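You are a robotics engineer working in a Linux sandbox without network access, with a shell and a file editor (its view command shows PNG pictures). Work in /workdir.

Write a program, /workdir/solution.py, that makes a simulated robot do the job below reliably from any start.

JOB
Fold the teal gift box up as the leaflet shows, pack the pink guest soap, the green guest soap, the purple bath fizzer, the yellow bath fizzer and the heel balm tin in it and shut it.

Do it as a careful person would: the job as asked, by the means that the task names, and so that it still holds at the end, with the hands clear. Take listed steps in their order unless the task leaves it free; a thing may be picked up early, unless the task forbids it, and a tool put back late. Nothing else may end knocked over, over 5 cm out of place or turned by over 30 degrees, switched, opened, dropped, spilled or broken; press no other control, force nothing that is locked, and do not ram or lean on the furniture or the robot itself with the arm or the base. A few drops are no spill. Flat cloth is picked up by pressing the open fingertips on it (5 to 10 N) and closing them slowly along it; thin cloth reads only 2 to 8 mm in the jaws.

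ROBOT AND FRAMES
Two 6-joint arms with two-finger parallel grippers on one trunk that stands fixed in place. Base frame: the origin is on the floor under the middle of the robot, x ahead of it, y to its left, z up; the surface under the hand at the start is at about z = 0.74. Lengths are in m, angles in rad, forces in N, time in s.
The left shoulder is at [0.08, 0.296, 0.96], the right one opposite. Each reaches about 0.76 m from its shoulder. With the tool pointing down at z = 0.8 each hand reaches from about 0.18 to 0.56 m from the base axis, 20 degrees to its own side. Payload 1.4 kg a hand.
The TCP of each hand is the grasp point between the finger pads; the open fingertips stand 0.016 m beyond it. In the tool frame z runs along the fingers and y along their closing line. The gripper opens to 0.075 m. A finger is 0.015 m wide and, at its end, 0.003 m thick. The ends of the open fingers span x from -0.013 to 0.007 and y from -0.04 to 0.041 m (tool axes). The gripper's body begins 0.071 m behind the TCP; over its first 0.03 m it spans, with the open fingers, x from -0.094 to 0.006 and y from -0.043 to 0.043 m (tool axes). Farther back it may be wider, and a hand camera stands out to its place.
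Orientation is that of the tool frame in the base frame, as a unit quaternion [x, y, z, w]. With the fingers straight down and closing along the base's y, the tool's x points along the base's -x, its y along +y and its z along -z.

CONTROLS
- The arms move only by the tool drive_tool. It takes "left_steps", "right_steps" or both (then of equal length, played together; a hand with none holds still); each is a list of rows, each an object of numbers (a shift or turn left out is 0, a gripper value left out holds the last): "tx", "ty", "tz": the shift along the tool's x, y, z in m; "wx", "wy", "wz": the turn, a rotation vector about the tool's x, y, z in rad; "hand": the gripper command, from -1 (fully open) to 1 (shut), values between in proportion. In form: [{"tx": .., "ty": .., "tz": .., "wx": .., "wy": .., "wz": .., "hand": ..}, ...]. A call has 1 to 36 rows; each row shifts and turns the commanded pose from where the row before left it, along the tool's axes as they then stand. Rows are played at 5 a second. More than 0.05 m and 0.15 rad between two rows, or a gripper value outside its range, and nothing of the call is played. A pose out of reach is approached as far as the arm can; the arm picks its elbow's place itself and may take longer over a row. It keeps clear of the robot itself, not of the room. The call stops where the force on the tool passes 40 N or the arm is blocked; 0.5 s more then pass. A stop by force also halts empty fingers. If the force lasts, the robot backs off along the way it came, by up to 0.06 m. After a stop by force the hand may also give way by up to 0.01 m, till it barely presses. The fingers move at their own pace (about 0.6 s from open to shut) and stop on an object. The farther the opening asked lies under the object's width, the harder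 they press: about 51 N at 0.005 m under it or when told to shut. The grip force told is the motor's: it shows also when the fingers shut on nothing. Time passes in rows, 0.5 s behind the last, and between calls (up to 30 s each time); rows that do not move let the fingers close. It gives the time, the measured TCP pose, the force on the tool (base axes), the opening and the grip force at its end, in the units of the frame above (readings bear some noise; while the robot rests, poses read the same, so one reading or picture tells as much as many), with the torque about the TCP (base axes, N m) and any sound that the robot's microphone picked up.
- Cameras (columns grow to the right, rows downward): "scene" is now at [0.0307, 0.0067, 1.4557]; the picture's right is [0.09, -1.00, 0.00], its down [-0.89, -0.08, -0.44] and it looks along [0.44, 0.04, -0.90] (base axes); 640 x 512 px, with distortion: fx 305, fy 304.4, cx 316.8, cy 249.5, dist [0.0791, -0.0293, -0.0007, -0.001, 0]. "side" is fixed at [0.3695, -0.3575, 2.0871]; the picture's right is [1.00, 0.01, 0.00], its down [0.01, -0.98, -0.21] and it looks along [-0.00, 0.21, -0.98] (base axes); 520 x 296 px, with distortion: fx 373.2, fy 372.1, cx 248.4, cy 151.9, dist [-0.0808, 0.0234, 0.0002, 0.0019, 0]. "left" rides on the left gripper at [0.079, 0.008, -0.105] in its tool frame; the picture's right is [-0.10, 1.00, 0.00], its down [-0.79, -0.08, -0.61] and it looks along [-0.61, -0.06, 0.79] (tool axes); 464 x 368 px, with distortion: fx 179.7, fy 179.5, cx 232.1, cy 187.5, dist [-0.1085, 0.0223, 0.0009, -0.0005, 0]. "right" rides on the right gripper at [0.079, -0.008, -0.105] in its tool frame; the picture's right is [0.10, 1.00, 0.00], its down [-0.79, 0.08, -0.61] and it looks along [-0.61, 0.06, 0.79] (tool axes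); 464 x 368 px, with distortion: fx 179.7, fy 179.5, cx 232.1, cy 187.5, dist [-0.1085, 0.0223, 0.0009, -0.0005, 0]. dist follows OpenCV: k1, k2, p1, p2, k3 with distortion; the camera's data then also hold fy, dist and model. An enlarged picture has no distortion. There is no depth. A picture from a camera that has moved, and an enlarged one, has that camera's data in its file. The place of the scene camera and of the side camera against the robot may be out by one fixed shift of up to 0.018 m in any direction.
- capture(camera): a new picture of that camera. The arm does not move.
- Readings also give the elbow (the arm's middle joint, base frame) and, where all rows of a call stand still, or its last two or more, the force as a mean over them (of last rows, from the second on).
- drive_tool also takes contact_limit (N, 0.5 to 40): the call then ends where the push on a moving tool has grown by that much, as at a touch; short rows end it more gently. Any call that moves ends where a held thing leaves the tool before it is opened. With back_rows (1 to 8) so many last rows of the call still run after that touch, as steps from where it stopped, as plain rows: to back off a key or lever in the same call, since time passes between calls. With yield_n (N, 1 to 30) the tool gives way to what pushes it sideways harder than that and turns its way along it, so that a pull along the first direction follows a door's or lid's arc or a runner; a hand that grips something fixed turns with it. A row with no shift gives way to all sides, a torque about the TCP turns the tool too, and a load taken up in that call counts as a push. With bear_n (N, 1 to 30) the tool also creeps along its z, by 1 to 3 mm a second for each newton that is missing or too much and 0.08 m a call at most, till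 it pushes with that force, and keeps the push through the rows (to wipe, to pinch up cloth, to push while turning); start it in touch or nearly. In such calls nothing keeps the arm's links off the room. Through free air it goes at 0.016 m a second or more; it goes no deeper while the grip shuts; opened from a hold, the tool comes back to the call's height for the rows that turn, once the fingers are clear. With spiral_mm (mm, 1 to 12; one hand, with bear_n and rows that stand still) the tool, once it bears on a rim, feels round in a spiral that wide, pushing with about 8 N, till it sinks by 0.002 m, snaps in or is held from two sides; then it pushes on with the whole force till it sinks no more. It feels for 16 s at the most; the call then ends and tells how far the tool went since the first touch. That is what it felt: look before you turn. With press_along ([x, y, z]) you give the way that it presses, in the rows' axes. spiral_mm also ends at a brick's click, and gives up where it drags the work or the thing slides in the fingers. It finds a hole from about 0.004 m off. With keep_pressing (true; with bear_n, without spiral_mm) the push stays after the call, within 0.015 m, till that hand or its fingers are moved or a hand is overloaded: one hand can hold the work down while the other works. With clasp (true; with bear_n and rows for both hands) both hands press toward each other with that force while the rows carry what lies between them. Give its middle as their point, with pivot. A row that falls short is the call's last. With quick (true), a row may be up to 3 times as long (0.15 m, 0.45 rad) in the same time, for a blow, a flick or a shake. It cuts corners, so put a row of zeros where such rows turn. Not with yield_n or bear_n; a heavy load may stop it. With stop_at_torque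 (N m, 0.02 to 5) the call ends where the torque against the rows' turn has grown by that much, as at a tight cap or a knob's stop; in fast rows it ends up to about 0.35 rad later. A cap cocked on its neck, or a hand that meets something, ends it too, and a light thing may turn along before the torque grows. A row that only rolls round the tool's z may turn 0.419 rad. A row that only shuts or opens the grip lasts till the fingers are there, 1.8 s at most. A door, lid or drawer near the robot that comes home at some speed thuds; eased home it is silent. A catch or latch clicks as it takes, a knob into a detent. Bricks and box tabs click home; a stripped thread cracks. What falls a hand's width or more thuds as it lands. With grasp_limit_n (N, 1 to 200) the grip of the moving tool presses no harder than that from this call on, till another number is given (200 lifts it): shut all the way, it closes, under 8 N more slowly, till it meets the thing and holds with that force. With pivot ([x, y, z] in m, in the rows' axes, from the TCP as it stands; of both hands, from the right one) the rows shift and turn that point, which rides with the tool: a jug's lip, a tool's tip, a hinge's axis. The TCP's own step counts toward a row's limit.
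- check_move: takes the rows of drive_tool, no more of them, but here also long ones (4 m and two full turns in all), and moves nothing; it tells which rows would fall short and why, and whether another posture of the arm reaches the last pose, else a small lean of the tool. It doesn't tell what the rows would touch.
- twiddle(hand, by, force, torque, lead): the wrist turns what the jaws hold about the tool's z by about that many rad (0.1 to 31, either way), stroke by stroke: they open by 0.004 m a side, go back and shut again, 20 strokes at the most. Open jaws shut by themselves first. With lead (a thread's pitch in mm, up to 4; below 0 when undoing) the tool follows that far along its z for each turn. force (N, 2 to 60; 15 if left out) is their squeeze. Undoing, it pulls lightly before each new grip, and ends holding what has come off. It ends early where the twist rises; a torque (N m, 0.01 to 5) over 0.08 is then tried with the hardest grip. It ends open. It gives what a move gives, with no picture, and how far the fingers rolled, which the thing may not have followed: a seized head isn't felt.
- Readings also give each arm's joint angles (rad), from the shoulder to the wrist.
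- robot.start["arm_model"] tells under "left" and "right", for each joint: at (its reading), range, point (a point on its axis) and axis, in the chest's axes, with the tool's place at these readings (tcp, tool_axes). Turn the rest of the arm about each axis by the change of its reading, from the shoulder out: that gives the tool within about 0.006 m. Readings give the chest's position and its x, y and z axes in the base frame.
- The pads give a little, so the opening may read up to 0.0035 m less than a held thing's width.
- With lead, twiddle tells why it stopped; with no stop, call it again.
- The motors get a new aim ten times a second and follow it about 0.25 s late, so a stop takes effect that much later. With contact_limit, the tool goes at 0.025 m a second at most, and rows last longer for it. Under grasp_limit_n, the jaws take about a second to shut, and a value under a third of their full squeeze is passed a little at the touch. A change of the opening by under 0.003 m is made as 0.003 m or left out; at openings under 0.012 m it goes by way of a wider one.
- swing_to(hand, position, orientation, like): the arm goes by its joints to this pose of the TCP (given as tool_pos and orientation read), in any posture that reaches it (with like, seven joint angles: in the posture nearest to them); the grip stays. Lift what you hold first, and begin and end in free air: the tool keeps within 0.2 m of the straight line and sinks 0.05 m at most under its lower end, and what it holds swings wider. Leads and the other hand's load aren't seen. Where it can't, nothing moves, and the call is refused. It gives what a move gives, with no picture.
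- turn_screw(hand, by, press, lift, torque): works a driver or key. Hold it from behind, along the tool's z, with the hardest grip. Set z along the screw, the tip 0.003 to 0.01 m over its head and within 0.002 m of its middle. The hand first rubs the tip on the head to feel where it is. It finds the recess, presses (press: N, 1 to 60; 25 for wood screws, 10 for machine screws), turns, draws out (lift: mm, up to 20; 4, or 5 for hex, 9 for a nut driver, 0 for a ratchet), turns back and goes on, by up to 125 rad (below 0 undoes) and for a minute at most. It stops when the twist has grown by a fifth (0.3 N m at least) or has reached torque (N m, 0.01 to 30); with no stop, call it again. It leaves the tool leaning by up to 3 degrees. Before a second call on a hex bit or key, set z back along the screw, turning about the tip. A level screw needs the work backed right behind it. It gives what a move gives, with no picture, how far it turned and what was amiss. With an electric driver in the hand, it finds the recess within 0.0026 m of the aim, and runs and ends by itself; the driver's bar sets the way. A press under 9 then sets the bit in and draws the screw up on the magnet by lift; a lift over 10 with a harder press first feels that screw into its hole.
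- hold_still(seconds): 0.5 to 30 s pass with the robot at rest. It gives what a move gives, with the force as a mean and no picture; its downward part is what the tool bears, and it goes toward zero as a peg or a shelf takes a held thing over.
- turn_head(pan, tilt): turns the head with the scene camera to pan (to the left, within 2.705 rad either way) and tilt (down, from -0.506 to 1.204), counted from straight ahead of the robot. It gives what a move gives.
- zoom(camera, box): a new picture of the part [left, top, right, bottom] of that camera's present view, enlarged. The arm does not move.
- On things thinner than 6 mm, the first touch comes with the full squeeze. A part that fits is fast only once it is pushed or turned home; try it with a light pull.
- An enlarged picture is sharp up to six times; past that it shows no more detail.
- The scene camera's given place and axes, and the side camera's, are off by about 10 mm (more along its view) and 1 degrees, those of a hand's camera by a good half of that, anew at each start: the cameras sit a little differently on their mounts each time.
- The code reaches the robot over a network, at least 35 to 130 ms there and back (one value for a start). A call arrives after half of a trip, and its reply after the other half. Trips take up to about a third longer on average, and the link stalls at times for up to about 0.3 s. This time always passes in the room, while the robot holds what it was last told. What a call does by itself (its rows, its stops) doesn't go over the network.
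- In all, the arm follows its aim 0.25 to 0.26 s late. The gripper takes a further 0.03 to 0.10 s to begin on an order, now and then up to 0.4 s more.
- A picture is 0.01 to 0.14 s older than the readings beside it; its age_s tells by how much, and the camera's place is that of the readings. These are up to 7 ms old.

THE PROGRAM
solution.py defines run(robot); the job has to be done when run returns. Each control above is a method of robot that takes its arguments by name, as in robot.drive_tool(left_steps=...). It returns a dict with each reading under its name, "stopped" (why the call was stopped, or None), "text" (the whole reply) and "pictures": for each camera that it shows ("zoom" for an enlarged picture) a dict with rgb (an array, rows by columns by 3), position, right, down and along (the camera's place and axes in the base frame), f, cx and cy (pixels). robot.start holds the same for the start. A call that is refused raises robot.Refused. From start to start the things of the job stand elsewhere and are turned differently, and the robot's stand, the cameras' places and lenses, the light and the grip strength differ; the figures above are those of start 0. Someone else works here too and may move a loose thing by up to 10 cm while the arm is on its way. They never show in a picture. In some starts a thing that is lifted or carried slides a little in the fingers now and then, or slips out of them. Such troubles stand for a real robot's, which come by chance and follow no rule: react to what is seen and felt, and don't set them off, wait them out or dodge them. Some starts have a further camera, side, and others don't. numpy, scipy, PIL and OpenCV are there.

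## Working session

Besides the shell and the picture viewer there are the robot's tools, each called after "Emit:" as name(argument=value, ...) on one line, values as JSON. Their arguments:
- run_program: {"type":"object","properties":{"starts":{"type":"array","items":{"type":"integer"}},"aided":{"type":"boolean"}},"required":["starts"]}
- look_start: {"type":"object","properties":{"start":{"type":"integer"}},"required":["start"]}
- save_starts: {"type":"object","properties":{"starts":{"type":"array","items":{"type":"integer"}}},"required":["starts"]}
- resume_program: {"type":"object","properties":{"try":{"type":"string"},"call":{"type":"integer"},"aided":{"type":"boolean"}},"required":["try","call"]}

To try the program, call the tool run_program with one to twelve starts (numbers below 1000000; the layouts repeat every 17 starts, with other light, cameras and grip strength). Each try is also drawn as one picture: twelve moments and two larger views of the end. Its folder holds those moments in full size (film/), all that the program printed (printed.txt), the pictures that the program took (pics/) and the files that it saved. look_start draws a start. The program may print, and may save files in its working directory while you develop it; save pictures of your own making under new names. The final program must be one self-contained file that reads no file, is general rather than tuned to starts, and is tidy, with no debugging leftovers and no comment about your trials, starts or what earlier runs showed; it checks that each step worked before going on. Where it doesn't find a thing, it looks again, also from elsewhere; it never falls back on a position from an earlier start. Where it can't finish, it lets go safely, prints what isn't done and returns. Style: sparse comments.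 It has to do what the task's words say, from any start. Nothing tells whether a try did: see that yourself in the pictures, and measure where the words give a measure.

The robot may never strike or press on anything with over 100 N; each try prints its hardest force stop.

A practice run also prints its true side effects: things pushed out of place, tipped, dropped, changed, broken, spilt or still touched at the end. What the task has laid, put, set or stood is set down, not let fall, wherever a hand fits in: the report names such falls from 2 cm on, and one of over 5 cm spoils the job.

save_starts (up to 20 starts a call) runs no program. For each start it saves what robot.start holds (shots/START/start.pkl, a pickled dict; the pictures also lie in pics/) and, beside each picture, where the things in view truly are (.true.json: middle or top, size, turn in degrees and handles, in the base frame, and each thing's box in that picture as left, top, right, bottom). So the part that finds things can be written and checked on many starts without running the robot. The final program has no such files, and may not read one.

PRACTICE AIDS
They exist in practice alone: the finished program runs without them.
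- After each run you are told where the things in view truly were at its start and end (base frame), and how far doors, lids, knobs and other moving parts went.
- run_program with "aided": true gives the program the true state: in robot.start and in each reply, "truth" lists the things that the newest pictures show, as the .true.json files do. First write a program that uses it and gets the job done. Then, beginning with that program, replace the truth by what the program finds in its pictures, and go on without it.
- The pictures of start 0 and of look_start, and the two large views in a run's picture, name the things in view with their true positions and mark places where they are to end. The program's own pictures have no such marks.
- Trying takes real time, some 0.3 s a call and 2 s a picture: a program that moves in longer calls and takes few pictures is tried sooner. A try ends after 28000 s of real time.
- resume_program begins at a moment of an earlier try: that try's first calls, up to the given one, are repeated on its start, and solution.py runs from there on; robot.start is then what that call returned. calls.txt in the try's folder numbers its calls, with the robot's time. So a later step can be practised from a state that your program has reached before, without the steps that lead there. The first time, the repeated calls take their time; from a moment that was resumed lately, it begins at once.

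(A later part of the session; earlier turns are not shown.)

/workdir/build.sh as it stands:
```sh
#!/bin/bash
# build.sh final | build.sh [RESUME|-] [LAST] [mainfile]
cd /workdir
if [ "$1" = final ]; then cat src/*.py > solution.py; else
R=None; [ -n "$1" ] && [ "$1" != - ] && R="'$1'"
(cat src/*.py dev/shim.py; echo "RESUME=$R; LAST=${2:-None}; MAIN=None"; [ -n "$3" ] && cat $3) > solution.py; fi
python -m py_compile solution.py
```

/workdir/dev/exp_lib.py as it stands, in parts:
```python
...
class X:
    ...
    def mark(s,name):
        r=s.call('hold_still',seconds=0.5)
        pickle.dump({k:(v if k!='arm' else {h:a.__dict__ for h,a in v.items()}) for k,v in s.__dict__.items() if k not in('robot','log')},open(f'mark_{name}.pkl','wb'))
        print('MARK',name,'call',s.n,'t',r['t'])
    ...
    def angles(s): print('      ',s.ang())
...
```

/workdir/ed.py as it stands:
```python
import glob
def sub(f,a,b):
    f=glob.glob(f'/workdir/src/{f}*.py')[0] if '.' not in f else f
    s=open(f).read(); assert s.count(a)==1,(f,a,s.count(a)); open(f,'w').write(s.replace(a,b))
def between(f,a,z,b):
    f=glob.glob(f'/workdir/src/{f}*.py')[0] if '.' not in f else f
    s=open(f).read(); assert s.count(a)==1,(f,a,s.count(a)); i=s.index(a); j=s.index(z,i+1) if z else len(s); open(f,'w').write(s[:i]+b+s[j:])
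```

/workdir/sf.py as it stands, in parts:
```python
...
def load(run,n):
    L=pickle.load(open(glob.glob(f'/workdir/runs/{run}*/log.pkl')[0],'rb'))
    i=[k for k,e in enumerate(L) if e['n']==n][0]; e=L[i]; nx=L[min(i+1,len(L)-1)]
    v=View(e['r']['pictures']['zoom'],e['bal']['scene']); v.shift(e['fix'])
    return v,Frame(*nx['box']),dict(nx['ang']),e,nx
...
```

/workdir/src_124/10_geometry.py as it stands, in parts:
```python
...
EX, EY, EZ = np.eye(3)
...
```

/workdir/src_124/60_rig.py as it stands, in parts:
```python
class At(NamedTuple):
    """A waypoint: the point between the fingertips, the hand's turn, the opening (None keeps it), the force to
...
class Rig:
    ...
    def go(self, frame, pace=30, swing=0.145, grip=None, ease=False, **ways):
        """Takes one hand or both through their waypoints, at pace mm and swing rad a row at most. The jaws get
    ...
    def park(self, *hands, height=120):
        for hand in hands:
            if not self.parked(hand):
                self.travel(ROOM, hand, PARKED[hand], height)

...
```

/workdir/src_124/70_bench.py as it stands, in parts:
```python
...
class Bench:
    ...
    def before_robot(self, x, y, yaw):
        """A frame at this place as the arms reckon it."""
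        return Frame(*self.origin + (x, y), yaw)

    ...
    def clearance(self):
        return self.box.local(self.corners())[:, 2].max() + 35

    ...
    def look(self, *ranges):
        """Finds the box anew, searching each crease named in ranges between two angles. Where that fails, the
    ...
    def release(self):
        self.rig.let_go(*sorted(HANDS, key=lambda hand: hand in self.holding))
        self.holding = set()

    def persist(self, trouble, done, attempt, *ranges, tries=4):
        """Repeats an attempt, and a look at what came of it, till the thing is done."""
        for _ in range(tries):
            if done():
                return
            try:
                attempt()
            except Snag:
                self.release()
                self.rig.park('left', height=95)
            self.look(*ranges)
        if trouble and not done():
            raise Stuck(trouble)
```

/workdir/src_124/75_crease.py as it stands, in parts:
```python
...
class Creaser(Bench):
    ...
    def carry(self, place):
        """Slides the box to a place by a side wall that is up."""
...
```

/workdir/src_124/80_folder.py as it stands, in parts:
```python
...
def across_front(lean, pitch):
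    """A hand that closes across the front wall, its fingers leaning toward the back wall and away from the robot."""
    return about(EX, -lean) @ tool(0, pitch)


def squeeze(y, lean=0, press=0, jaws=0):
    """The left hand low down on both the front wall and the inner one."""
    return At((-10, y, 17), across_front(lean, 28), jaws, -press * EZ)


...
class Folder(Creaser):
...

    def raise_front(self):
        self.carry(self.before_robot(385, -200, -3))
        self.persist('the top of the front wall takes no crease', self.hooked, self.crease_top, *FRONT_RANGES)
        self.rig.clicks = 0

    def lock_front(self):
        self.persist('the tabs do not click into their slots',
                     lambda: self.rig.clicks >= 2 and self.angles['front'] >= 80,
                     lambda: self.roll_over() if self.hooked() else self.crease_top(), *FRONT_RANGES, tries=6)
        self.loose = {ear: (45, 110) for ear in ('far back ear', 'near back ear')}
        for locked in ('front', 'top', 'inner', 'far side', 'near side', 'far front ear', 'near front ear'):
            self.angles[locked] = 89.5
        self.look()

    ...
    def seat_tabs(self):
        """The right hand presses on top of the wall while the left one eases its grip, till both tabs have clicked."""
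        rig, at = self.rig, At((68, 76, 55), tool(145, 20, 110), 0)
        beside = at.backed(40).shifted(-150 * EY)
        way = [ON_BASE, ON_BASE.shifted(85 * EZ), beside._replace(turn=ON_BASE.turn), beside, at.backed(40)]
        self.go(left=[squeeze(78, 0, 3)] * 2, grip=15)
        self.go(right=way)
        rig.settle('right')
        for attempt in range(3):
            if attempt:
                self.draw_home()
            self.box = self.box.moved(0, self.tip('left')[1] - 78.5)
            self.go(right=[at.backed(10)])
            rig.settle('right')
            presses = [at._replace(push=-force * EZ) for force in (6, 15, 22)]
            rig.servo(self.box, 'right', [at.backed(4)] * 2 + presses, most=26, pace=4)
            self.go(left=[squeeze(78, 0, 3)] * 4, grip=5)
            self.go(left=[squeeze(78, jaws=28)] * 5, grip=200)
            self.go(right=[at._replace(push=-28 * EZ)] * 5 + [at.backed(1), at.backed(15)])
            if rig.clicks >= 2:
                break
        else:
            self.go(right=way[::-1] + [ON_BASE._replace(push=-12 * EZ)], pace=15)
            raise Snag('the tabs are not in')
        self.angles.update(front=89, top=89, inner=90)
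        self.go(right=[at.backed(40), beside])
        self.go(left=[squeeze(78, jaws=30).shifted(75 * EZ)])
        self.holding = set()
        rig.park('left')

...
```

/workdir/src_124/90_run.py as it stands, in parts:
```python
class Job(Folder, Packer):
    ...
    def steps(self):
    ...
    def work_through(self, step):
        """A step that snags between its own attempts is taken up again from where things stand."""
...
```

```bash
cd /workdir; python - <<'E'
from ed import *
sub('80',"""    def raise_front(self):
        self.carry(self.before_robot(385, -200, -3))""","""    def raise_front(self):
        # Farther out, the right forearm comes down on the left wrist while the tabs are pressed in.
        self.carry(self.before_robot(375, -200, -3))""")
sub('80',"""def squeeze(y, lean=0, press=0, jaws=0):
    \"\"\"The left hand low down on both the front wall and the inner one.\"\"\"
    return At((-10, y, 17), across_front(lean, 28), jaws, -press * EZ)""","""def squeeze(y, lean=0, press=0, jaws=0, pitch=28):
    \"\"\"The left hand low down on both the front wall and the inner one.\"\"\"
    return At((-10, y, 17), across_front(lean, pitch), jaws, -press * EZ)""")
sub('80',"""            self.go(left=[squeeze(78, jaws=28)] * 5, grip=200)""","""            self.go(left=[squeeze(78, 0, 3, 28)] * 2 + [squeeze(78, jaws=28, pitch=34)] * 3, grip=200)""")
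sub('80',"self.rig.clicks >= 2 and self.angles['front'] >= 80","self.rig.clicks >= 2 and self.angles['front'] >= 75")
sub('70',"""    def persist(self, trouble""","""    def withdraw(self):
        \"\"\"Lets go and takes the left arm away; where the right one bars its way, that one goes first.\"\"\"
        self.release()
        try:
            self.rig.park('left', height=95)
        except Snag:
            self.rig.park('right', 'left', height=max(self.clearance(), 95))

    def persist(self, trouble""")
sub('70',"""            except Snag:
                self.release()
                self.rig.park('left', height=95)
            self.look(*ranges)""","""            except Snag:
                self.withdraw()
            self.look(*ranges)""")
E
./build.sh; FINAL=1 timeout 550 python dry2.py 6 9 0 2>&1 | cut -c1-600
```

```text
lift:ns48>32 bend_over:ns45>21 bend_over:nw45>39 6 492,179,0 731s  ['-30/26/62/0', '-30/18/60/0', '-30/18/60/0', '3/22/56/0', '3/18/56/0']
lift:ns48>34 bend_over:ns45>25 bend_over:nw45>39 9 492,229,0 732s  ['-30/26/62/0', '-30/18/60/0', '-30/18/60/0', '3/22/56/0', '3/18/56/0']
bend_over:ns45>39 bend_over:nw45>39 0 392,179,0 749s  ['-30/26/62/0', '-30/18/60/0', '-30/18/60/0', '3/22/56/0', '3/14/56/0']
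```

```bash
cd /workdir; cat > dev/m_meet.py <<'E'

open('/workdir/dev/m_meet.py').close()
def MAIN(j):
    t=j.rig.reply['t']
    if abs(t-480.9)<2:
        old=squeeze; globals()['squeeze']=lambda *a,pitch=28,**k:old(*a,**k)
    for k,(name,step) in list(enumerate(j.steps()))[4 if t<470 else 5:6]:
        j.work_through(step); mark(k+1)
E
./build.sh 125_start1060/mark_228,125_start1063/mark_240,125_start1060/mark_247,125_start1063/mark_258 6 dev/m_meet.py
```

```text
(no output)
```

Emit:
resume_program(try="125_start1060", call=247, aided=true)

```text
start 1060: the program ran to its end; ended at 652 s after 101 calls; force stops 1, the hardest at 40 N; side effects: gift box roll is still touched; picture: runs/126_start1060/film.png
truly, at the start (base frame, m): teal gift box middle [0.485, -0.113, 0.741], turned -159.0 degrees; pink guest soap middle [0.41, 0.22, 0.753], turned -87.0 degrees; teal gift box inside top [0.486, -0.114, 0.743], turned -159.0 degrees; green guest soap middle [0.492, 0.138, 0.753], turned -87.0 degrees; purple bath fizzer middle [0.41, 0.138, 0.753], turned -90.0 degrees; yellow bath fizzer middle [0.492, 0.22, 0.753], turned -90.0 degrees; heel balm tin middle [0.572, 0.18, 0.753], turned -90.0 degrees; teal gift box right front ear middle [0.337, -0.055, 0.741], turned to -0.0 degrees (shut 90.0, open 0.0); teal gift box right side middle [0.376, -0.155, 0.741], turned to 0.0 degrees (shut 90.0, open 0.0); soap tray middle [0.49, 0.18, 0.745], turned -90.0 degrees; teal gift box front wall middle [0.446, -0.013, 0.741], turned to -0.0 degrees (shut 90.0, open 0.0); teal gift box inner wall middle [0.425, 0.04, 0.741], turned to -0.0 degrees (shut 90.0, open 0.0); teal gift box wall top middle [0.436, 0.014, 0.741], turned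 to -0.0 degrees (shut 90.0, open 0.0); teal gift box right back ear middle [0.415, -0.255, 0.741], turned to 0.0 degrees (shut 90.0, open 0.0); teal gift box back wall middle [0.524, -0.213, 0.741], turned to -0.0 degrees (shut 90.0, open 0.0); teal gift box left front ear middle [0.555, 0.03, 0.741], turned to -0.0 degrees (shut 90.0, open 0.0)
truly, at the end (base frame, m): teal gift box middle [0.4, -0.184, 0.742], turned 179.0 degrees; pink guest soap middle [0.41, 0.222, 0.753], turned -86.0 degrees; teal gift box inside top [0.4, -0.186, 0.743], turned 179.0 degrees; green guest soap middle [0.493, 0.14, 0.753], turned -87.0 degrees; purple bath fizzer middle [0.411, 0.14, 0.753], turned -89.0 degrees; yellow bath fizzer middle [0.492, 0.222, 0.753], turned -90.0 degrees; heel balm tin middle [0.572, 0.183, 0.753], turned -90.0 degrees; teal gift box left front ear middle [0.464, -0.107, 0.767], turned to 89.6 degrees (shut 90.0, open 0.0); teal gift box wall top middle [0.402, -0.105, 0.792], turned to 94.9 degrees (shut 90.0, open 0.0); teal gift box inner wall middle [0.402, -0.109, 0.767], turned to 84.3 degrees (shut 90.0, open 0.0); teal gift box front wall middle [0.402, -0.102, 0.767], turned to 89.5 degrees (shut 90.0, open 0.0); teal gift box left side middle [0.492, -0.186, 0.767], turned to 89.8 degrees (shut 90.0, open 0.0); teal gift box right front ear middle [0.339, -0.104, 0.767], turned to 89.6 degrees (shut 90.0, open 0.0); teal gift box left back ear middle [0.462, -0.265, 0.767], turned to 86.4 degrees (shut 90.0, open 0.0); teal gift box right side middle [0.309, -0.182, 0.767], turned to 89.8 degrees (shut 90.0, open 0.0); teal gift box back wall middle [0.398, -0.291, 0.742], turned to -0.1 degrees (shut 90.0, open 0.0)
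truly, parts that move: teal gift box right front ear turns from 90 (shut) to 0 (open) degrees: -0 at the start, -0.7 to 150.1 on the way, 89.6 at the end; teal gift box right side turns from 90 (shut) to 0 (open) degrees: 0 at the start, 0 to 134.8 on the way, 89.8 at the end; teal gift box front wall turns from 90 (shut) to 0 (open) degrees: -0 at the start, -0.1 to 91.3 on the way, 89.5 at the end; teal gift box inner wall turns from 90 (shut) to 0 (open) degrees: -0 at the start, -0 to 109.4 on the way, 84.3 at the end; teal gift box wall top turns from 90 (shut) to 0 (open) degrees: -0 at the start, -0.4 to 97.1 on the way, 94.9 at the end; teal gift box right back ear turns from 90 (shut) to 0 (open) degrees: 0 at the start, -0.7 to 149.3 on the way, 86.3 at the end; teal gift box back wall turns from 90 (shut) to 0 (open) degrees: -0 at the start, -0.2 to 1.5 on the way, -0.1 at the end; teal gift box left front ear turns from 90 (shut) to 0 (open) degrees: -0 at the start, -16 to 149.8 on the way, 89.6 at the end
6@348
```

Emit:
resume_program(try="125_start1063", call=240, aided=true)

```text
start 1063: the program ran to its end; ended at 563 s after 57 calls; force stops 0; side effects: none; picture: runs/127_start1063/film.png
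truly, at the start (base frame, m): teal gift box middle [0.463, -0.099, 0.741], turned -150.0 degrees; pink guest soap middle [0.41, 0.27, 0.753], turned -87.0 degrees; teal gift box inside top [0.464, -0.1, 0.743], turned -150.0 degrees; green guest soap middle [0.492, 0.188, 0.753], turned -87.0 degrees; purple bath fizzer middle [0.41, 0.188, 0.753], turned -90.0 degrees; yellow bath fizzer middle [0.492, 0.27, 0.753], turned -90.0 degrees; heel balm tin middle [0.572, 0.23, 0.753], turned -90.0 degrees; teal gift box right front ear middle [0.308, -0.064, 0.741], turned to -0.0 degrees (shut 90.0, open 0.0); teal gift box right side middle [0.361, -0.157, 0.741], turned to 0.0 degrees (shut 90.0, open 0.0); teal gift box front wall middle [0.409, -0.006, 0.741], turned to -0.0 degrees (shut 90.0, open 0.0); soap tray middle [0.49, 0.23, 0.745], turned -90.0 degrees; teal gift box wall top middle [0.395, 0.019, 0.741], turned to -0.0 degrees (shut 90.0, open 0.0); teal gift box inner wall middle [0.381, 0.044, 0.741], turned to -0.0 degrees (shut 90.0, open 0.0); teal gift box right back ear middle [0.415, -0.25, 0.741], turned to 0.0 degrees (shut 90.0, open 0.0); teal gift box back wall middle [0.516, -0.192, 0.741], turned to -0.0 degrees (shut 90.0, open 0.0); teal gift box left front ear middle [0.511, 0.053, 0.741], turned to -0.0 degrees (shut 90.0, open 0.0)
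truly, at the end (base frame, m): teal gift box middle [0.382, -0.186, 0.742], turned 178.0 degrees; pink guest soap middle [0.41, 0.27, 0.753], turned -87.0 degrees; teal gift box inside top [0.382, -0.188, 0.743], turned 178.0 degrees; green guest soap middle [0.492, 0.188, 0.753], turned -87.0 degrees; purple bath fizzer middle [0.41, 0.188, 0.753], turned -90.0 degrees; yellow bath fizzer middle [0.492, 0.27, 0.753], turned -90.0 degrees; heel balm tin middle [0.572, 0.23, 0.753], turned -90.0 degrees; teal gift box left back ear middle [0.442, -0.268, 0.767], turned to 86.2 degrees (shut 90.0, open 0.0); teal gift box left side middle [0.474, -0.189, 0.767], turned to 89.7 degrees (shut 90.0, open 0.0); teal gift box back wall middle [0.378, -0.293, 0.742], turned to -0.1 degrees (shut 90.0, open 0.0); teal gift box right back ear middle [0.316, -0.264, 0.767], turned to 86.0 degrees (shut 90.0, open 0.0); teal gift box left lid wing middle [0.481, -0.402, 0.742], turned to 0.3 degrees (shut 90.0, open 0.0); teal gift box left front ear middle [0.447, -0.11, 0.767], turned to 89.6 degrees (shut 90.0, open 0.0); teal gift box lid middle [0.374, -0.395, 0.741], turned to 0.0 degrees (shut 90.0, open 0.0); teal gift box wall top middle [0.385, -0.108, 0.792], turned to 94.3 degrees (shut 90.0, open 0.0); teal gift box inner wall middle [0.385, -0.111, 0.767], turned to 84.8 degrees (shut 90.0, open 0.0)
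truly, parts that move: teal gift box right front ear turns from 90 (shut) to 0 (open) degrees: -0 at the start, -3.7 to 150.1 on the way, 89.6 at the end; teal gift box right side turns from 90 (shut) to 0 (open) degrees: 0 at the start, 0 to 137.2 on the way, 89.7 at the end; teal gift box front wall turns from 90 (shut) to 0 (open) degrees: -0 at the start, -0.3 to 90.9 on the way, 89.5 at the end; teal gift box wall top turns from 90 (shut) to 0 (open) degrees: -0 at the start, -1.3 to 95.7 on the way, 94.3 at the end; teal gift box inner wall turns from 90 (shut) to 0 (open) degrees: -0 at the start, -0 to 103.3 on the way, 84.8 at the end; teal gift box right back ear turns from 90 (shut) to 0 (open) degrees: 0 at the start, -3.8 to 148.8 on the way, 86 at the end; teal gift box back wall turns from 90 (shut) to 0 (open) degrees: -0 at the start, -0.3 to 0.2 on the way, -0.1 at the end; teal gift box left front ear turns from 90 (shut) to 0 (open) degrees: -0 at the start, -13.7 to 149.3 on the way, 89.6 at the end
5@265 6@297
```

```bash
cd /workdir; grep -A200 "^#25[89] " runs/126_start1060/trace.txt | grep -v "zoom  *$" | cut -c1-190 | head -110
```

```text
#258 roll_over  l -10,67,45 e=-0,3,2 F=1,-1,5 w=47.0/1 front=91 inner=38 ffe=97 nfe=102 ns=87 top=64 
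#259 roll_over  l -9,71,44 e=1,6,-7 F=1,0,1 w=47.0/0 front=85 inner=31 ffe=89 nfe=94 top=72 
#260 roll_over  l -10,73,36 e=-0,10,-7 F=0,0,4 w=47.0/2 inner=38 nfe=89 ns=89 top=85 
#261 roll_over  l -12,71,20 e=-2,0,-1 F=-2,1,4 w=26.7/1 r 1,-43,9 e=1,2,5 F=-0,-2,18 w=0.0/42 front=89 inner=58 top=97 
#262 draw_home  l -13,71,10 e=-3,-0,-7 F=2,-3,6 w=26.7/3 inner=63 
#263 draw_home  l -13,78,14 e=-3,-0,-3 F=-3,3,1 w=8.7/57 [397,-192,-1 t1] front=90 inner=109 top=71 stopped in row 4 (right hand): the force on the tool passed its limit at 40 N (the reading
#264 release  l -26,80,66 e=-2,4,-10 F=-0,0,-0 w=24.6/0 [397,-191,-1 t0] inner=107 
#265 release  r -8,-51,68 e=-5,1,-8 F=1,0,-2 w=15.9/0 [397,-192,-1 t0]  
#266 withdraw  l -108,538,201 e=3,0,1 F=-4,-1,-1 w=29.6/0 fs=88 
   fit 398,-193,-1 moved[ 2.2 -2.9  0.5] err[ 1.  -1.8 -0.5] mis=0.005 d=0.3 ns79/88 fs88 inner85/107? ffe81/90 fbe93/86? nfe58/90 nbe64/86 front83/90
#268 approach  r -2,-47,81 e=-2,-2,-3 F=-1,0,0 w=0.0/44  
#269 approach zoom    glance=0.006
#270 approach swing_to r -1,-46,83 e=-1,-1,-1 F=-3,1,0 w=0.0/44  
#271 hold_base  r 1,-45,17 e=1,-0,3 F=-2,0,1 w=0.0/44  
#272 hold_base  r 0,-44,10 e=0,1,6 F=-2,-1,28 w=0.0/44  
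#273 approach  l -13,126,130 e=-3,2,-2 F=-1,2,0 w=75.1/0  
#274 approach zoom    glance=0.006
#275 approach swing_to l -10,124,134 e=0,0,2 F=-1,1,-0 w=75.1/0  
#276 approach  l -9,124,133 e=1,0,1 F=2,-0,-0 w=75.1/0  
#277 approach  l -10,125,133 e=0,1,1 F=1,-1,0 w=75.1/0  
#278 roll_over  l -10,88,88 e=0,-1,2 F=0,1,2 w=75.1/0  
#279 roll_over  l -11,84,66 e=-1,2,1 F=0,1,1 w=75.1/0  
#280 roll_over  l -11,73,70 e=-1,-8,8 F=1,1,-2 w=75.1/0  
#281 roll_over  l -9,63,76 e=1,-7,9 F=-1,2,0 w=75.1/0  
#282 roll_over  l -10,60,68 e=0,0,1 F=-1,4,0 w=75.1/0  
#283 roll_over  l -10,70,55 e=0,5,-2 F=0,2,1 w=52.2/0 front=84 inner=59 ns=85 top=53 
#284 roll_over  l -10,73,45 e=-0,8,-6 F=2,-0,1 w=47.8/0 front=75 inner=62 nfe=88 top=49 
#285 roll_over  l -11,76,33 e=-1,12,-10 F=1,-0,3 w=46.4/1 front=83 inner=78 nfe=89 ns=89 top=55 
#286 roll_over  l -17,72,11 e=-7,1,-10 F=-1,1,1 w=27.5/0 r 2,-44,9 e=2,1,5 F=-1,-0,17 w=0.0/44 front=88 inner=88 top=71 
#287 draw_home  l -19,85,10 e=-9,7,-7 F=-2,4,-1 w=8.4/57 [396,-187,-1 t0] front=90 inner=106 top=75 
#288 seat_tabs  l -19,85,10 e=-9,7,-7 F=-1,2,2 w=9.0/20  
#289 seat_tabs  r 77,68,90 e=-2,-0,-3 F=-7,-2,-0 w=0.0/44 [397,-188,-1 t0]  
#290 seat_tabs  r 78,69,91 e=-1,1,-2 F=-5,-1,0 w=0.0/44  
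#291 seat_tabs  r 80,69,93 e=0,0,0 F=0,-0,0 w=0.0/43  
#292 seat_tabs  r 71,74,68 e=1,-0,3 F=0,0,-0 w=0.0/43  
#293 seat_tabs  r 72,74,66 e=1,-0,2 F=-8,-2,-1 w=0.0/44  
#294 seat_tabs  r 71,74,66 e=-0,0,1 F=3,-0,0 w=0.0/44  
#295 seat_tabs  r 70,75,62 e=1,-1,3 F=-2,-0,1 w=0.0/44  
#296 seat_tabs  r 70,75,60 e=1,0,1 F=3,1,0 w=0.0/44  
#297 seat_tabs  r 68,74,57 e=-0,-2,2 F=-4,-2,7 w=0.0/44  
#298 seat_tabs  r 72,76,61 e=4,-0,6 F=-2,-2,18 w=0.0/43  
#299 seat_tabs  r 71,75,63 e=3,-1,8 F=1,-3,27 w=0.0/44 inner=103 top=78 
#300 seat_tabs  l -17,79,10 e=-7,1,-7 F=2,-4,2 w=9.3/8 inner=99 top=82 heard: click, click
#301 seat_tabs  l -16,83,9 e=-6,5,-8 F=-2,2,0 w=28.4/0 inner=88 top=91 left hand out of reach, approached as far as the arm can: row 3 (row 3: the arm would meet the other arm; short by 0.00
#302 release  l -16,84,10 e=11,1,-62 F=0,0,0 w=44.1/0  left hand out of reach, approached as far as the arm can: row 5 (row 5: the arm would meet the other arm; short by 0.01 m and 0.0 rad)
#303 release  r 62,70,57 e=-16,-0,-69 F=-4,-1,8 w=15.7/0 inner=86 top=94 
#304 withdraw  l -16,83,78 e=92,-453,-122 F=-3,5,-1 w=44.4/0  left hand out of reach, approached as far as the arm can: row 3 (row 3: the arm would meet the other arm; short by 0.013 m and 0
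#305 withdraw  r 37,-45,96 e=128,349,-94 F=-4,-0,-0 w=29.9/0 [398,-188,-1 t0]  right hand out of reach, approached as far as the arm can: row 7 (row 7: the arm would meet the other arm; shor
#306 release  l -30,92,125 e=-1,10,-15 F=0,2,-5 w=60.3/1  
#307 release  r 36,-44,156 e=2,-1,-8 F=0,0,-2 w=45.8/0  
#308 approach  l -108,537,200 e=-0,1,0 F=-1,0,-1 w=30.2/0  
#309 approach  r 1,-47,87 e=1,-2,3 F=1,-0,1 w=0.0/40  
#310 approach zoom    glance=0.069
   fit 398,-190,-1 moved[-0. -2.  0.] err[ 0.1 -2.1 -0.5] mis=0.000 d=0.4 ns66/90 fs90 inner79/86? ffe82/90 fbe93/86 nfe53/90 nbe60/86 front82/90
#312 approach  r 2,-47,88 e=2,-2,4 F=-2,2,1 w=0.0/41  
#313 approach swing_to r 1,-46,86 e=1,-1,2 F=-1,0,0 w=0.0/40  
#314 approach  r -1,-45,84 e=-1,-0,-0 F=-0,1,-0 w=0.0/40  
#315 hold_base  r 1,-46,16 e=1,-1,2 F=0,1,2 w=0.0/40  
#316 hold_base  r 0,-43,9 e=0,2,5 F=-1,-3,29 w=0.0/40  
#317 approach  l -9,128,135 e=1,4,3 F=-2,1,1 w=74.8/0  
#318 approach zoom    glance=0.000
#319 approach swing_to l -10,125,134 e=-0,1,2 F=-2,2,-0 w=74.8/0  
#320 approach  l -10,124,132 e=-0,0,-0 F=3,-1,-1 w=74.8/0  
#321 roll_over  l -11,88,88 e=-1,-1,2 F=-2,1,2 w=74.8/0  
#322 roll_over  l -11,84,66 e=-1,2,1 F=-2,2,2 w=74.8/0  
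#323 roll_over  l -12,74,70 e=-2,-8,8 F=-1,-0,-2 w=74.8/0  
#324 roll_over  l -8,63,73 e=2,-7,6 F=2,-0,-1 w=74.8/0  
#325 roll_over  l -11,61,66 e=-1,1,-1 F=-1,2,0 w=74.8/0  
#326 roll_over  l -9,68,57 e=1,2,-0 F=2,0,0 w=51.9/0  
#327 roll_over  l -16,73,40 e=-6,8,-11 F=-1,1,1 w=49.0/0  
#328 roll_over  l -20,85,21 e=-10,21,-23 F=1,-2,3 w=46.1/1  
#329 roll_over  l -21,80,10 e=-11,9,-11 F=-2,2,3 w=27.0/0 r 3,-44,9 e=3,1,5 F=-1,-2,17 w=0.0/41  
#330 draw_home  l -20,85,10 e=-10,7,-7 F=-2,4,-2 w=8.4/57 [398,-184,-1 t0]  
#331 seat_tabs  l -20,84,10 e=-10,6,-7 F=-3,5,3 w=9.0/18  
#332 seat_tabs  r 76,68,89 e=-3,-0,-3 F=-6,-2,-0 w=0.0/41 [398,-185,-1 t0]  
#333 seat_tabs  r 79,69,93 e=-0,0,0 F=1,-0,0 w=0.0/40  
#334 seat_tabs  r 71,74,68 e=-0,0,4 F=-6,-1,0 w=0.0/40  
#335 seat_tabs  r 71,74,64 e=-0,0,-0 F=0,0,-1 w=0.0/40  
#336 seat_tabs  r 69,75,60 e=-0,-0,1 F=6,0,-1 w=0.0/40  
#337 seat_tabs  r 69,74,59 e=-0,-1,0 F=-8,-2,1 w=0.0/40  
#338 seat_tabs  r 71,75,58 e=3,-1,3 F=6,1,8 w=0.0/40  
#339 seat_tabs  r 71,75,60 e=3,-1,5 F=5,-0,18 w=0.0/40  
#340 seat_tabs  r 70,75,61 e=2,-1,6 F=-4,-3,25 w=0.0/40  
#341 seat_tabs  l -18,79,10 e=-8,1,-7 F=2,-3,2 w=9.3/7  
#342 seat_tabs  l -18,85,10 e=-8,7,-7 F=-2,3,-0 w=28.4/0  left hand out of reach, approached as far as the arm can: row 3 (row 3: the arm would meet the other arm; short by 0.008 m and 0.017
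#343 release  l -17,84,10 e=11,0,-62 F=-1,0,1 w=44.4/0  left hand out of reach, approached as far as the arm can: row 5 (row 5: the arm would meet the other arm; short by 0.01 m and 0.017 ra
#344 release  r 62,71,57 e=-15,0,-68 F=3,1,8 w=15.7/0 [400,-184,-1 t0]  
#345 withdraw  l -107,531,199 e=-0,-2,-1 F=-2,-1,-1 w=30.2/0  
   fit 399,-184,-1 moved[1.  0.5 0.1] err[-0.8 -0.6 -0.3] mis=0.000 d=0.5 ns68/90 fs88 inner76/84? ffe103/90? fbe88 nfe81/90 nbe30/86 front88
   fit 400,-184,-1 moved[ 1.2  0.2 -0.1] err[ 0.4 -0.4 -0.4] mis=0.000 d=0.3 fbe87 nbe48/86
#348  hold_still   
MARK 6 348 t 652.3
```

```bash
cd /workdir; grep -E "slide|fit|seat_tabs  l|click|meet" runs/127_start1063/trace.txt | cut -c1-190
```

```text
#246 slide  r 93,-20,27 e=-1,-0,1 F=3,1,1 w=2.6/29 [400,-180,-2 t0]  
#247 slide  r 96,-20,87 e=-3,0,-4 F=-4,-2,-1 w=30.4/0 [382,-186,-2 t0]  
   fit 398,-186,-2 moved[0.9 3.5 0.9] err[ 0.4 -1.5 -0.2] mis=0.000 d=0.4 ns81 fs84 inner30 ffe86 fbe87 nfe86 nbe87
   fit 398,-187,-2 moved[ 0.5 -1.3 -0.1] err[ 0.9 -2.8 -0.4] mis=0.000 d=0.3 ns80 fs84? inner28/22 ffe86? fbe87? nfe78/87 nbe89/86 front13/19
#280 seat_tabs  l -11,81,20 e=-1,3,3 F=-1,1,4 w=9.0/19  
#288 seat_tabs  r 71,75,61 e=3,-1,6 F=-1,-3,27 w=0.0/39 inner=100 top=81 heard: click, click
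#289 seat_tabs  l -11,79,19 e=-1,1,2 F=1,-3,2 w=9.3/7 inner=91 top=90 
#290 seat_tabs  l -11,81,12 e=-1,3,-5 F=-1,1,1 w=28.5/0 inner=87 top=92 
#293 seat_tabs  l -11,79,90 e=-1,1,-2 F=-0,1,-2 w=28.5/0  
#294 seat_tabs  l -118,531,199 e=1,1,-1 F=2,1,1 w=28.5/0  
   fit 399,-186,-2 moved[ 0.3 -1.4  0.4] err[ 1.3 -1.2 -0. ] mis=0.000 d=0.3 ns88 fs90 inner17/85? ffe87/90 fbe86 nfe87/90 nbe87 front90
   fit 398,-186,-2 moved[-0.4  0.1  0.1] err[ 0.9 -1.1  0.1] mis=0.000 d=0.3 fbe86 nbe87
```

```bash
cd /workdir; python - <<'E'
from ed import *
between('70',"    def withdraw(self):","    def persist(",'''    def withdraw(self):
        """Lets go and takes the left arm away; while the right one bars its way, both hands back off farther."""
        for _ in range(3):
            self.release()
            with suppress(Snag):
                return self.rig.park('left', height=95)

''')
E
grep "^#263" runs/126_start1060/trace.txt; python - <<'E'
import pickle
L=pickle.load(open('/workdir/runs/126_start1060/log.pkl','rb'))
for e in L:
    if e['n'] in (261,262,263): print(e['r']['text'][:900].replace('\n',' | '),'\n')
E
grep -h "passed its limit" runs/1[01]*/trace.txt runs/12*/trace.txt | awk '{print $2}' | sort | uniq -c
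```

```text
#263 draw_home  l -13,78,14 e=-3,-0,-3 F=-3,3,1 w=8.7/57 [397,-192,-1 t1] front=90 inner=109 top=71 stopped in row 4 (right hand): the force on the tool passed its limit at 40 N (the readings are from after the stop); the commanded pose is now the measured one
t: 500.6 | left_tool_pos: [0.3822, -0.1203, 0.7729] | left_orientation: [0.025, 0.977, -0.022, 0.212] | left_contact_force: [-2.0, 1.4, 3.6] | left_torque: [-0.14, 0.0, 0.0] | left_grip_width: 0.0267 | left_grasp_force: 1.4 | left_joint angles: [0.953, 1.031, 0.0, 1.112, 0.696, 1.881, 0.853] | left_elbow: [0.2028, 0.0987, 1.096] | right_tool_pos: [0.3917, -0.2394, 0.7491] | right_orientation: [0.007, 0.975, 0.195, 0.104] | right_contact_force: [-0.4, -1.6, 17.6] | right_torque: [0.13, -0.05, 0.02] | right_grip_width: 0.0 | right_grasp_force: 41.6 | right_joint angles: [-0.014, 0.597, 0.0, 2.117, 0.209, 1.178, 0.044] | right_elbow: [0.228, -0.3021, 1.1781] | left joints allow a turn about the tool's z of: [2.967, -1.222] | right joints allow a turn about the tool's z of: [2.094, -2.094] | chest position: [-0.0002, 0.0004, 0.9602] | chest axes: [[1.0, 0.0, 0.0003], [0.0, 1.0, -0.0001], [-0.0003, 0.0001, 1.0]] | head pan, tilt: [-0 

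t: 502.8 | left_tool_pos: [0.3799, -0.1199, 0.7614] | left_orientation: [0.027, 0.972, -0.018, 0.231] | left_contact_force: [1.9, -2.9, 4.8] | left_mean force: [2.15, -2.9, 5.73] | left_torque: [-0.02, 0.05, 0.01] | left_grip_width: 0.0267 | left_grasp_force: 2.7 | left_joint angles: [0.969, 1.028, 0.0, 1.176, 0.62, 1.922, 0.857] | left_elbow: [0.1991, 0.0969, 1.096] | right_tool_pos: [0.3918, -0.2394, 0.7491] | right_orientation: [0.007, 0.975, 0.195, 0.104] | right_contact_force: [-1.7, -2.1, 18.6] | right_mean force: [-1.68, -1.82, 17.82] | right_torque: [0.15, -0.05, 0.04] | right_grip_width: 0.0 | right_grasp_force: 41.6 | right_joint angles: [-0.014, 0.597, 0.0, 2.117, 0.209, 1.178, 0.044] | right_elbow: [0.228, -0.3021, 1.1781] | left joints allow a turn about the tool's z of: [2.967, -1.222] | chest position: [-0.0002, 0.0004, 0.9602] | chest axes: [[1.0, 0.0, 0.0003], [0.0, 1.0, -0.0001], [-0.0003, 0.0001, 1.0]] | head pa 

t: 504.1 | left_tool_pos: [0.3811, -0.1162, 0.7678] | left_orientation: [0.024, 0.974, 0.031, 0.223] | left_contact_force: [-2.6, 2.6, 1.3] | left_torque: [-0.37, -0.02, -0.15] | left_grip_width: 0.0087 | left_grasp_force: 56.8 | left_joint angles: [0.977, 1.108, 0.0, 0.983, 0.827, 1.97, 0.883] | left_elbow: [0.2029, 0.0881, 1.078] | right_tool_pos: [0.3949, -0.2343, 0.7549] | right_orientation: [0.01, 0.971, 0.214, 0.108] | right_contact_force: [0.3, 0.2, -0.3] | right_torque: [0.06, -0.06, 0.01] | right_grip_width: 0.0 | right_grasp_force: 0.0 | right_joint angles: [-0.017, 0.59, 0.0, 2.112, 0.209, 1.141, 0.052] | right_elbow: [0.227, -0.3031, 1.1789] | left joints allow a turn about the tool's z of: [2.967, -1.047] | chest position: [0.0, 0.0003, 0.9602] | chest axes: [[1.0, 0.0, 0.0001], [0.0, 1.0, 0.0], [-0.0001, 0.0, 1.0]] | head pan, tilt: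 [-0.202, 1.049] | stops so far: 1, the hardest at 40 N | stopped in row 4 (right hand 

      1 UP
      7 draw_home
      1 l
      1 lift
      1 roll_over
     10 wedge
```

```bash
cd /workdir; grep "passed its limit" runs/1[01]*/trace.txt runs/12*/trace.txt | grep -v wedge | cut -c6-200; for f in $(grep -l "draw_home.*passed its limit" runs/1[012]*/trace.txt); do echo $f; grep -B3 "draw_home.*passed its limit" $f | cut -c1-150; done | head -50; grep -l draw_home runs/1[012]*/trace.txt | wc -l
```

```text
103_start54/trace.txt:#249 draw_home  l -18,76,11 e=-8,-2,-6 F=0,-1,0 w=8.4/56 front=90 inner=107 top=73 stopped in row 2 (right hand): the force on the tool passed its limit at 40 N (the reading
104_start324/trace.txt:#113 lift  r 121,-18,28 e=12,2,2 F=1,1,-1 w=33.4/0 [381,-205,-7 t0] fs=6 stopped in row 12 (right hand): the force on the tool passed its limit at 40 N (the readings are fr
108_start216/trace.txt:#248 draw_home  l -15,87,10 e=-5,9,-7 F=1,-2,-2 w=8.5/55 [383,-185,-3 t1] inner=110 top=70 stopped in row 10 (right hand): the force on the tool passed its limit at 40 N (t
108_start352/trace.txt:#254 roll_over  l -14,70,52 e=-4,5,-5 F=-1,3,1 w=52.2/0 [390,-192,-5 t0] front=80 inner=22 ffe=88 nfe=91 top=61 stopped in row 2 (right hand): the force on the tool passed 
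117_start332/trace.txt:#440   l 174,304,26 e=3,-7,15 F=-2,-0,-2 w=61.9/0  stopped in row 4 (left hand): the force on the tool passed its limit at 40 N (the readings are from after the stop); the 
117_start332/trace.txt:GAVE UP Snag('stopped in row 4 (left hand): the force on the tool passed its limit at 40 N (the readings are from after the stop); the commanded pose is now the measured on
119_start326/trace.txt:#222 draw_home  l -15,77,10 e=-5,-1,-7 F=1,-1,1 w=8.4/56 [370,-204,0 t1] inner=109 top=72 stopped in row 2 (right hand): the force on the tool passed its limit at 40 N (the
119_start326/trace.txt:#245 draw_home  l -16,79,9 e=-6,1,-8 F=1,-2,1 w=8.3/56 front=90 inner=110 stopped in row 2 (right hand): the force on the tool passed its limit at 40 N (the readings are fr
119_start329/trace.txt:#282 draw_home  l -16,79,9 e=-6,1,-8 F=-0,1,0 w=8.3/57 front=90 inner=110 top=70 stopped in row 2 (right hand): the force on the tool passed its limit at 40 N (the readings
119_start341/trace.txt:#248 draw_home  l -15,86,11 e=-5,8,-6 F=1,-2,-2 w=8.6/52 [379,-200,-5 t1] inner=109 fs=88 top=71 stopped in row 10 (right hand): the force on the tool passed its limit at 4
126_start1060/trace.txt:#263 draw_home  l -13,78,14 e=-3,-0,-3 F=-3,3,1 w=8.7/57 [397,-192,-1 t1] front=90 inner=109 top=71 stopped in row 4 (right hand): the force on the tool passed its limit a
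runs/103_start54/trace.txt
#246 roll_over  l -14,66,21 e=-4,2,-13 F=1,-1,2 w=43.7/1 front=88 inner=54 ffe=89 nfe=89 ns=89 top=87 
#247 roll_over  l -17,63,13 e=-7,-3,-14 F=-3,5,3 w=37.2/1 inner=58 top=90 
#248 roll_over  l -17,67,11 e=-7,-4,-10 F=-2,3,3 w=26.4/3 inner=67 top=93 
#249 draw_home  l -18,76,11 e=-8,-2,-6 F=0,-1,0 w=8.4/56 front=90 inner=107 top=73 stopped in row 2 (right hand): the force on the tool passed its lim
runs/108_start216/trace.txt
#245 roll_over  l -11,72,34 e=-1,8,-10 F=-1,1,3 w=46.4/2 inner=36 ns=90 top=88 
#246 roll_over  l -11,72,23 e=-1,1,2 F=-3,1,4 w=27.0/2 r 1,-44,8 e=1,1,4 F=-1,-2,16 w=0.0/42 front=89 inner=56 top=97 
#247 draw_home  l -13,70,10 e=-3,-1,-7 F=1,-2,3 w=26.9/1 inner=62 
#248 draw_home  l -15,87,10 e=-5,9,-7 F=1,-2,-2 w=8.5/55 [383,-185,-3 t1] inner=110 top=70 stopped in row 10 (right hand): the force on the tool passe
runs/119_start326/trace.txt
#219 roll_over  l -11,71,34 e=-1,7,-9 F=2,-1,3 w=45.1/1 front=87 inner=37 ffe=89 ns=89 top=88 
#220 roll_over  l -11,70,21 e=-1,-1,0 F=-1,2,3 w=25.8/2 r 2,-46,8 e=2,-1,4 F=-1,-0,14 w=0.0/41 inner=59 top=97 
#221 draw_home  l -13,69,10 e=-3,-2,-7 F=1,-2,4 w=28.1/0 front=89 inner=62 
#222 draw_home  l -15,77,10 e=-5,-1,-7 F=1,-1,1 w=8.4/56 [370,-204,0 t1] inner=109 top=72 stopped in row 2 (right hand): the force on the tool passed 
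--
#242 roll_over  l -9,73,45 e=1,8,-5 F=-0,1,2 w=46.6/2 front=73 inner=60 nfe=90 top=51 
#243 roll_over  l -9,71,40 e=1,7,-3 F=1,-0,5 w=46.9/1 front=76 inner=74 ns=90 top=49 
#244 roll_over  l -15,71,11 e=-5,-0,-10 F=-0,1,0 w=26.8/1 r 3,-45,8 e=3,-0,4 F=-0,1,14 w=0.0/43 front=88 inner=90 top=70 
#245 draw_home  l -16,79,9 e=-6,1,-8 F=1,-2,1 w=8.3/56 front=90 inner=110 stopped in row 2 (right hand): the force on the tool passed its limit at 40 
runs/119_start329/trace.txt
#279 roll_over  l -10,73,36 e=0,9,-7 F=-1,2,3 w=46.9/1 inner=36 ffe=89 nfe=89 ns=89 top=86 
#280 roll_over  l -12,71,22 e=-2,0,1 F=-2,2,4 w=25.5/2 r 1,-43,8 e=1,2,4 F=-1,-2,17 w=0.0/39 inner=59 top=97 
#281 draw_home  l -14,71,10 e=-4,0,-7 F=1,-2,3 w=27.7/1 inner=63 
#282 draw_home  l -16,79,9 e=-6,1,-8 F=-0,1,0 w=8.3/57 front=90 inner=110 top=70 stopped in row 2 (right hand): the force on the tool passed its limit
runs/119_start341/trace.txt
#245 roll_over  l -10,71,37 e=-0,7,-6 F=1,-1,4 w=46.4/2 inner=36 ffe=89 nfe=89 ns=89 top=84 
#246 roll_over  l -11,70,24 e=-1,-1,3 F=-3,2,4 w=27.0/2 r 2,-49,7 e=2,-4,3 F=1,-0,16 w=0.0/38 front=89 inner=57 top=97 
#247 draw_home  l -13,70,11 e=-3,-1,-6 F=1,-2,5 w=27.0/1 inner=62 
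#248 draw_home  l -15,86,11 e=-5,8,-6 F=1,-2,-2 w=8.6/52 [379,-200,-5 t1] inner=109 fs=88 top=71 stopped in row 10 (right hand): the force on the tool
runs/126_start1060/trace.txt
#260 roll_over  l -10,73,36 e=-0,10,-7 F=0,0,4 w=47.0/2 inner=38 nfe=89 ns=89 top=85 
#261 roll_over  l -12,71,20 e=-2,0,-1 F=-2,1,4 w=26.7/1 r 1,-43,9 e=1,2,5 F=-0,-2,18 w=0.0/42 front=89 inner=58 top=97 
#262 draw_home  l -13,71,10 e=-3,-0,-7 F=2,-3,6 w=26.7/3 inner=63 
#263 draw_home  l -13,78,14 e=-3,-0,-3 F=-3,3,1 w=8.7/57 [397,-192,-1 t1] front=90 inner=109 top=71 stopped in row 4 (right hand): the force on the to
63
```

```bash
cd /workdir; ./build.sh final; awk 'length>120' src/*.py; python -c "import solution"; grep -n "open(" solution.py; rm -rf src_128; cp -r src src_128; cp solution.py sol_128.py; wc -l solution.py
```

```text
1861 solution.py
```

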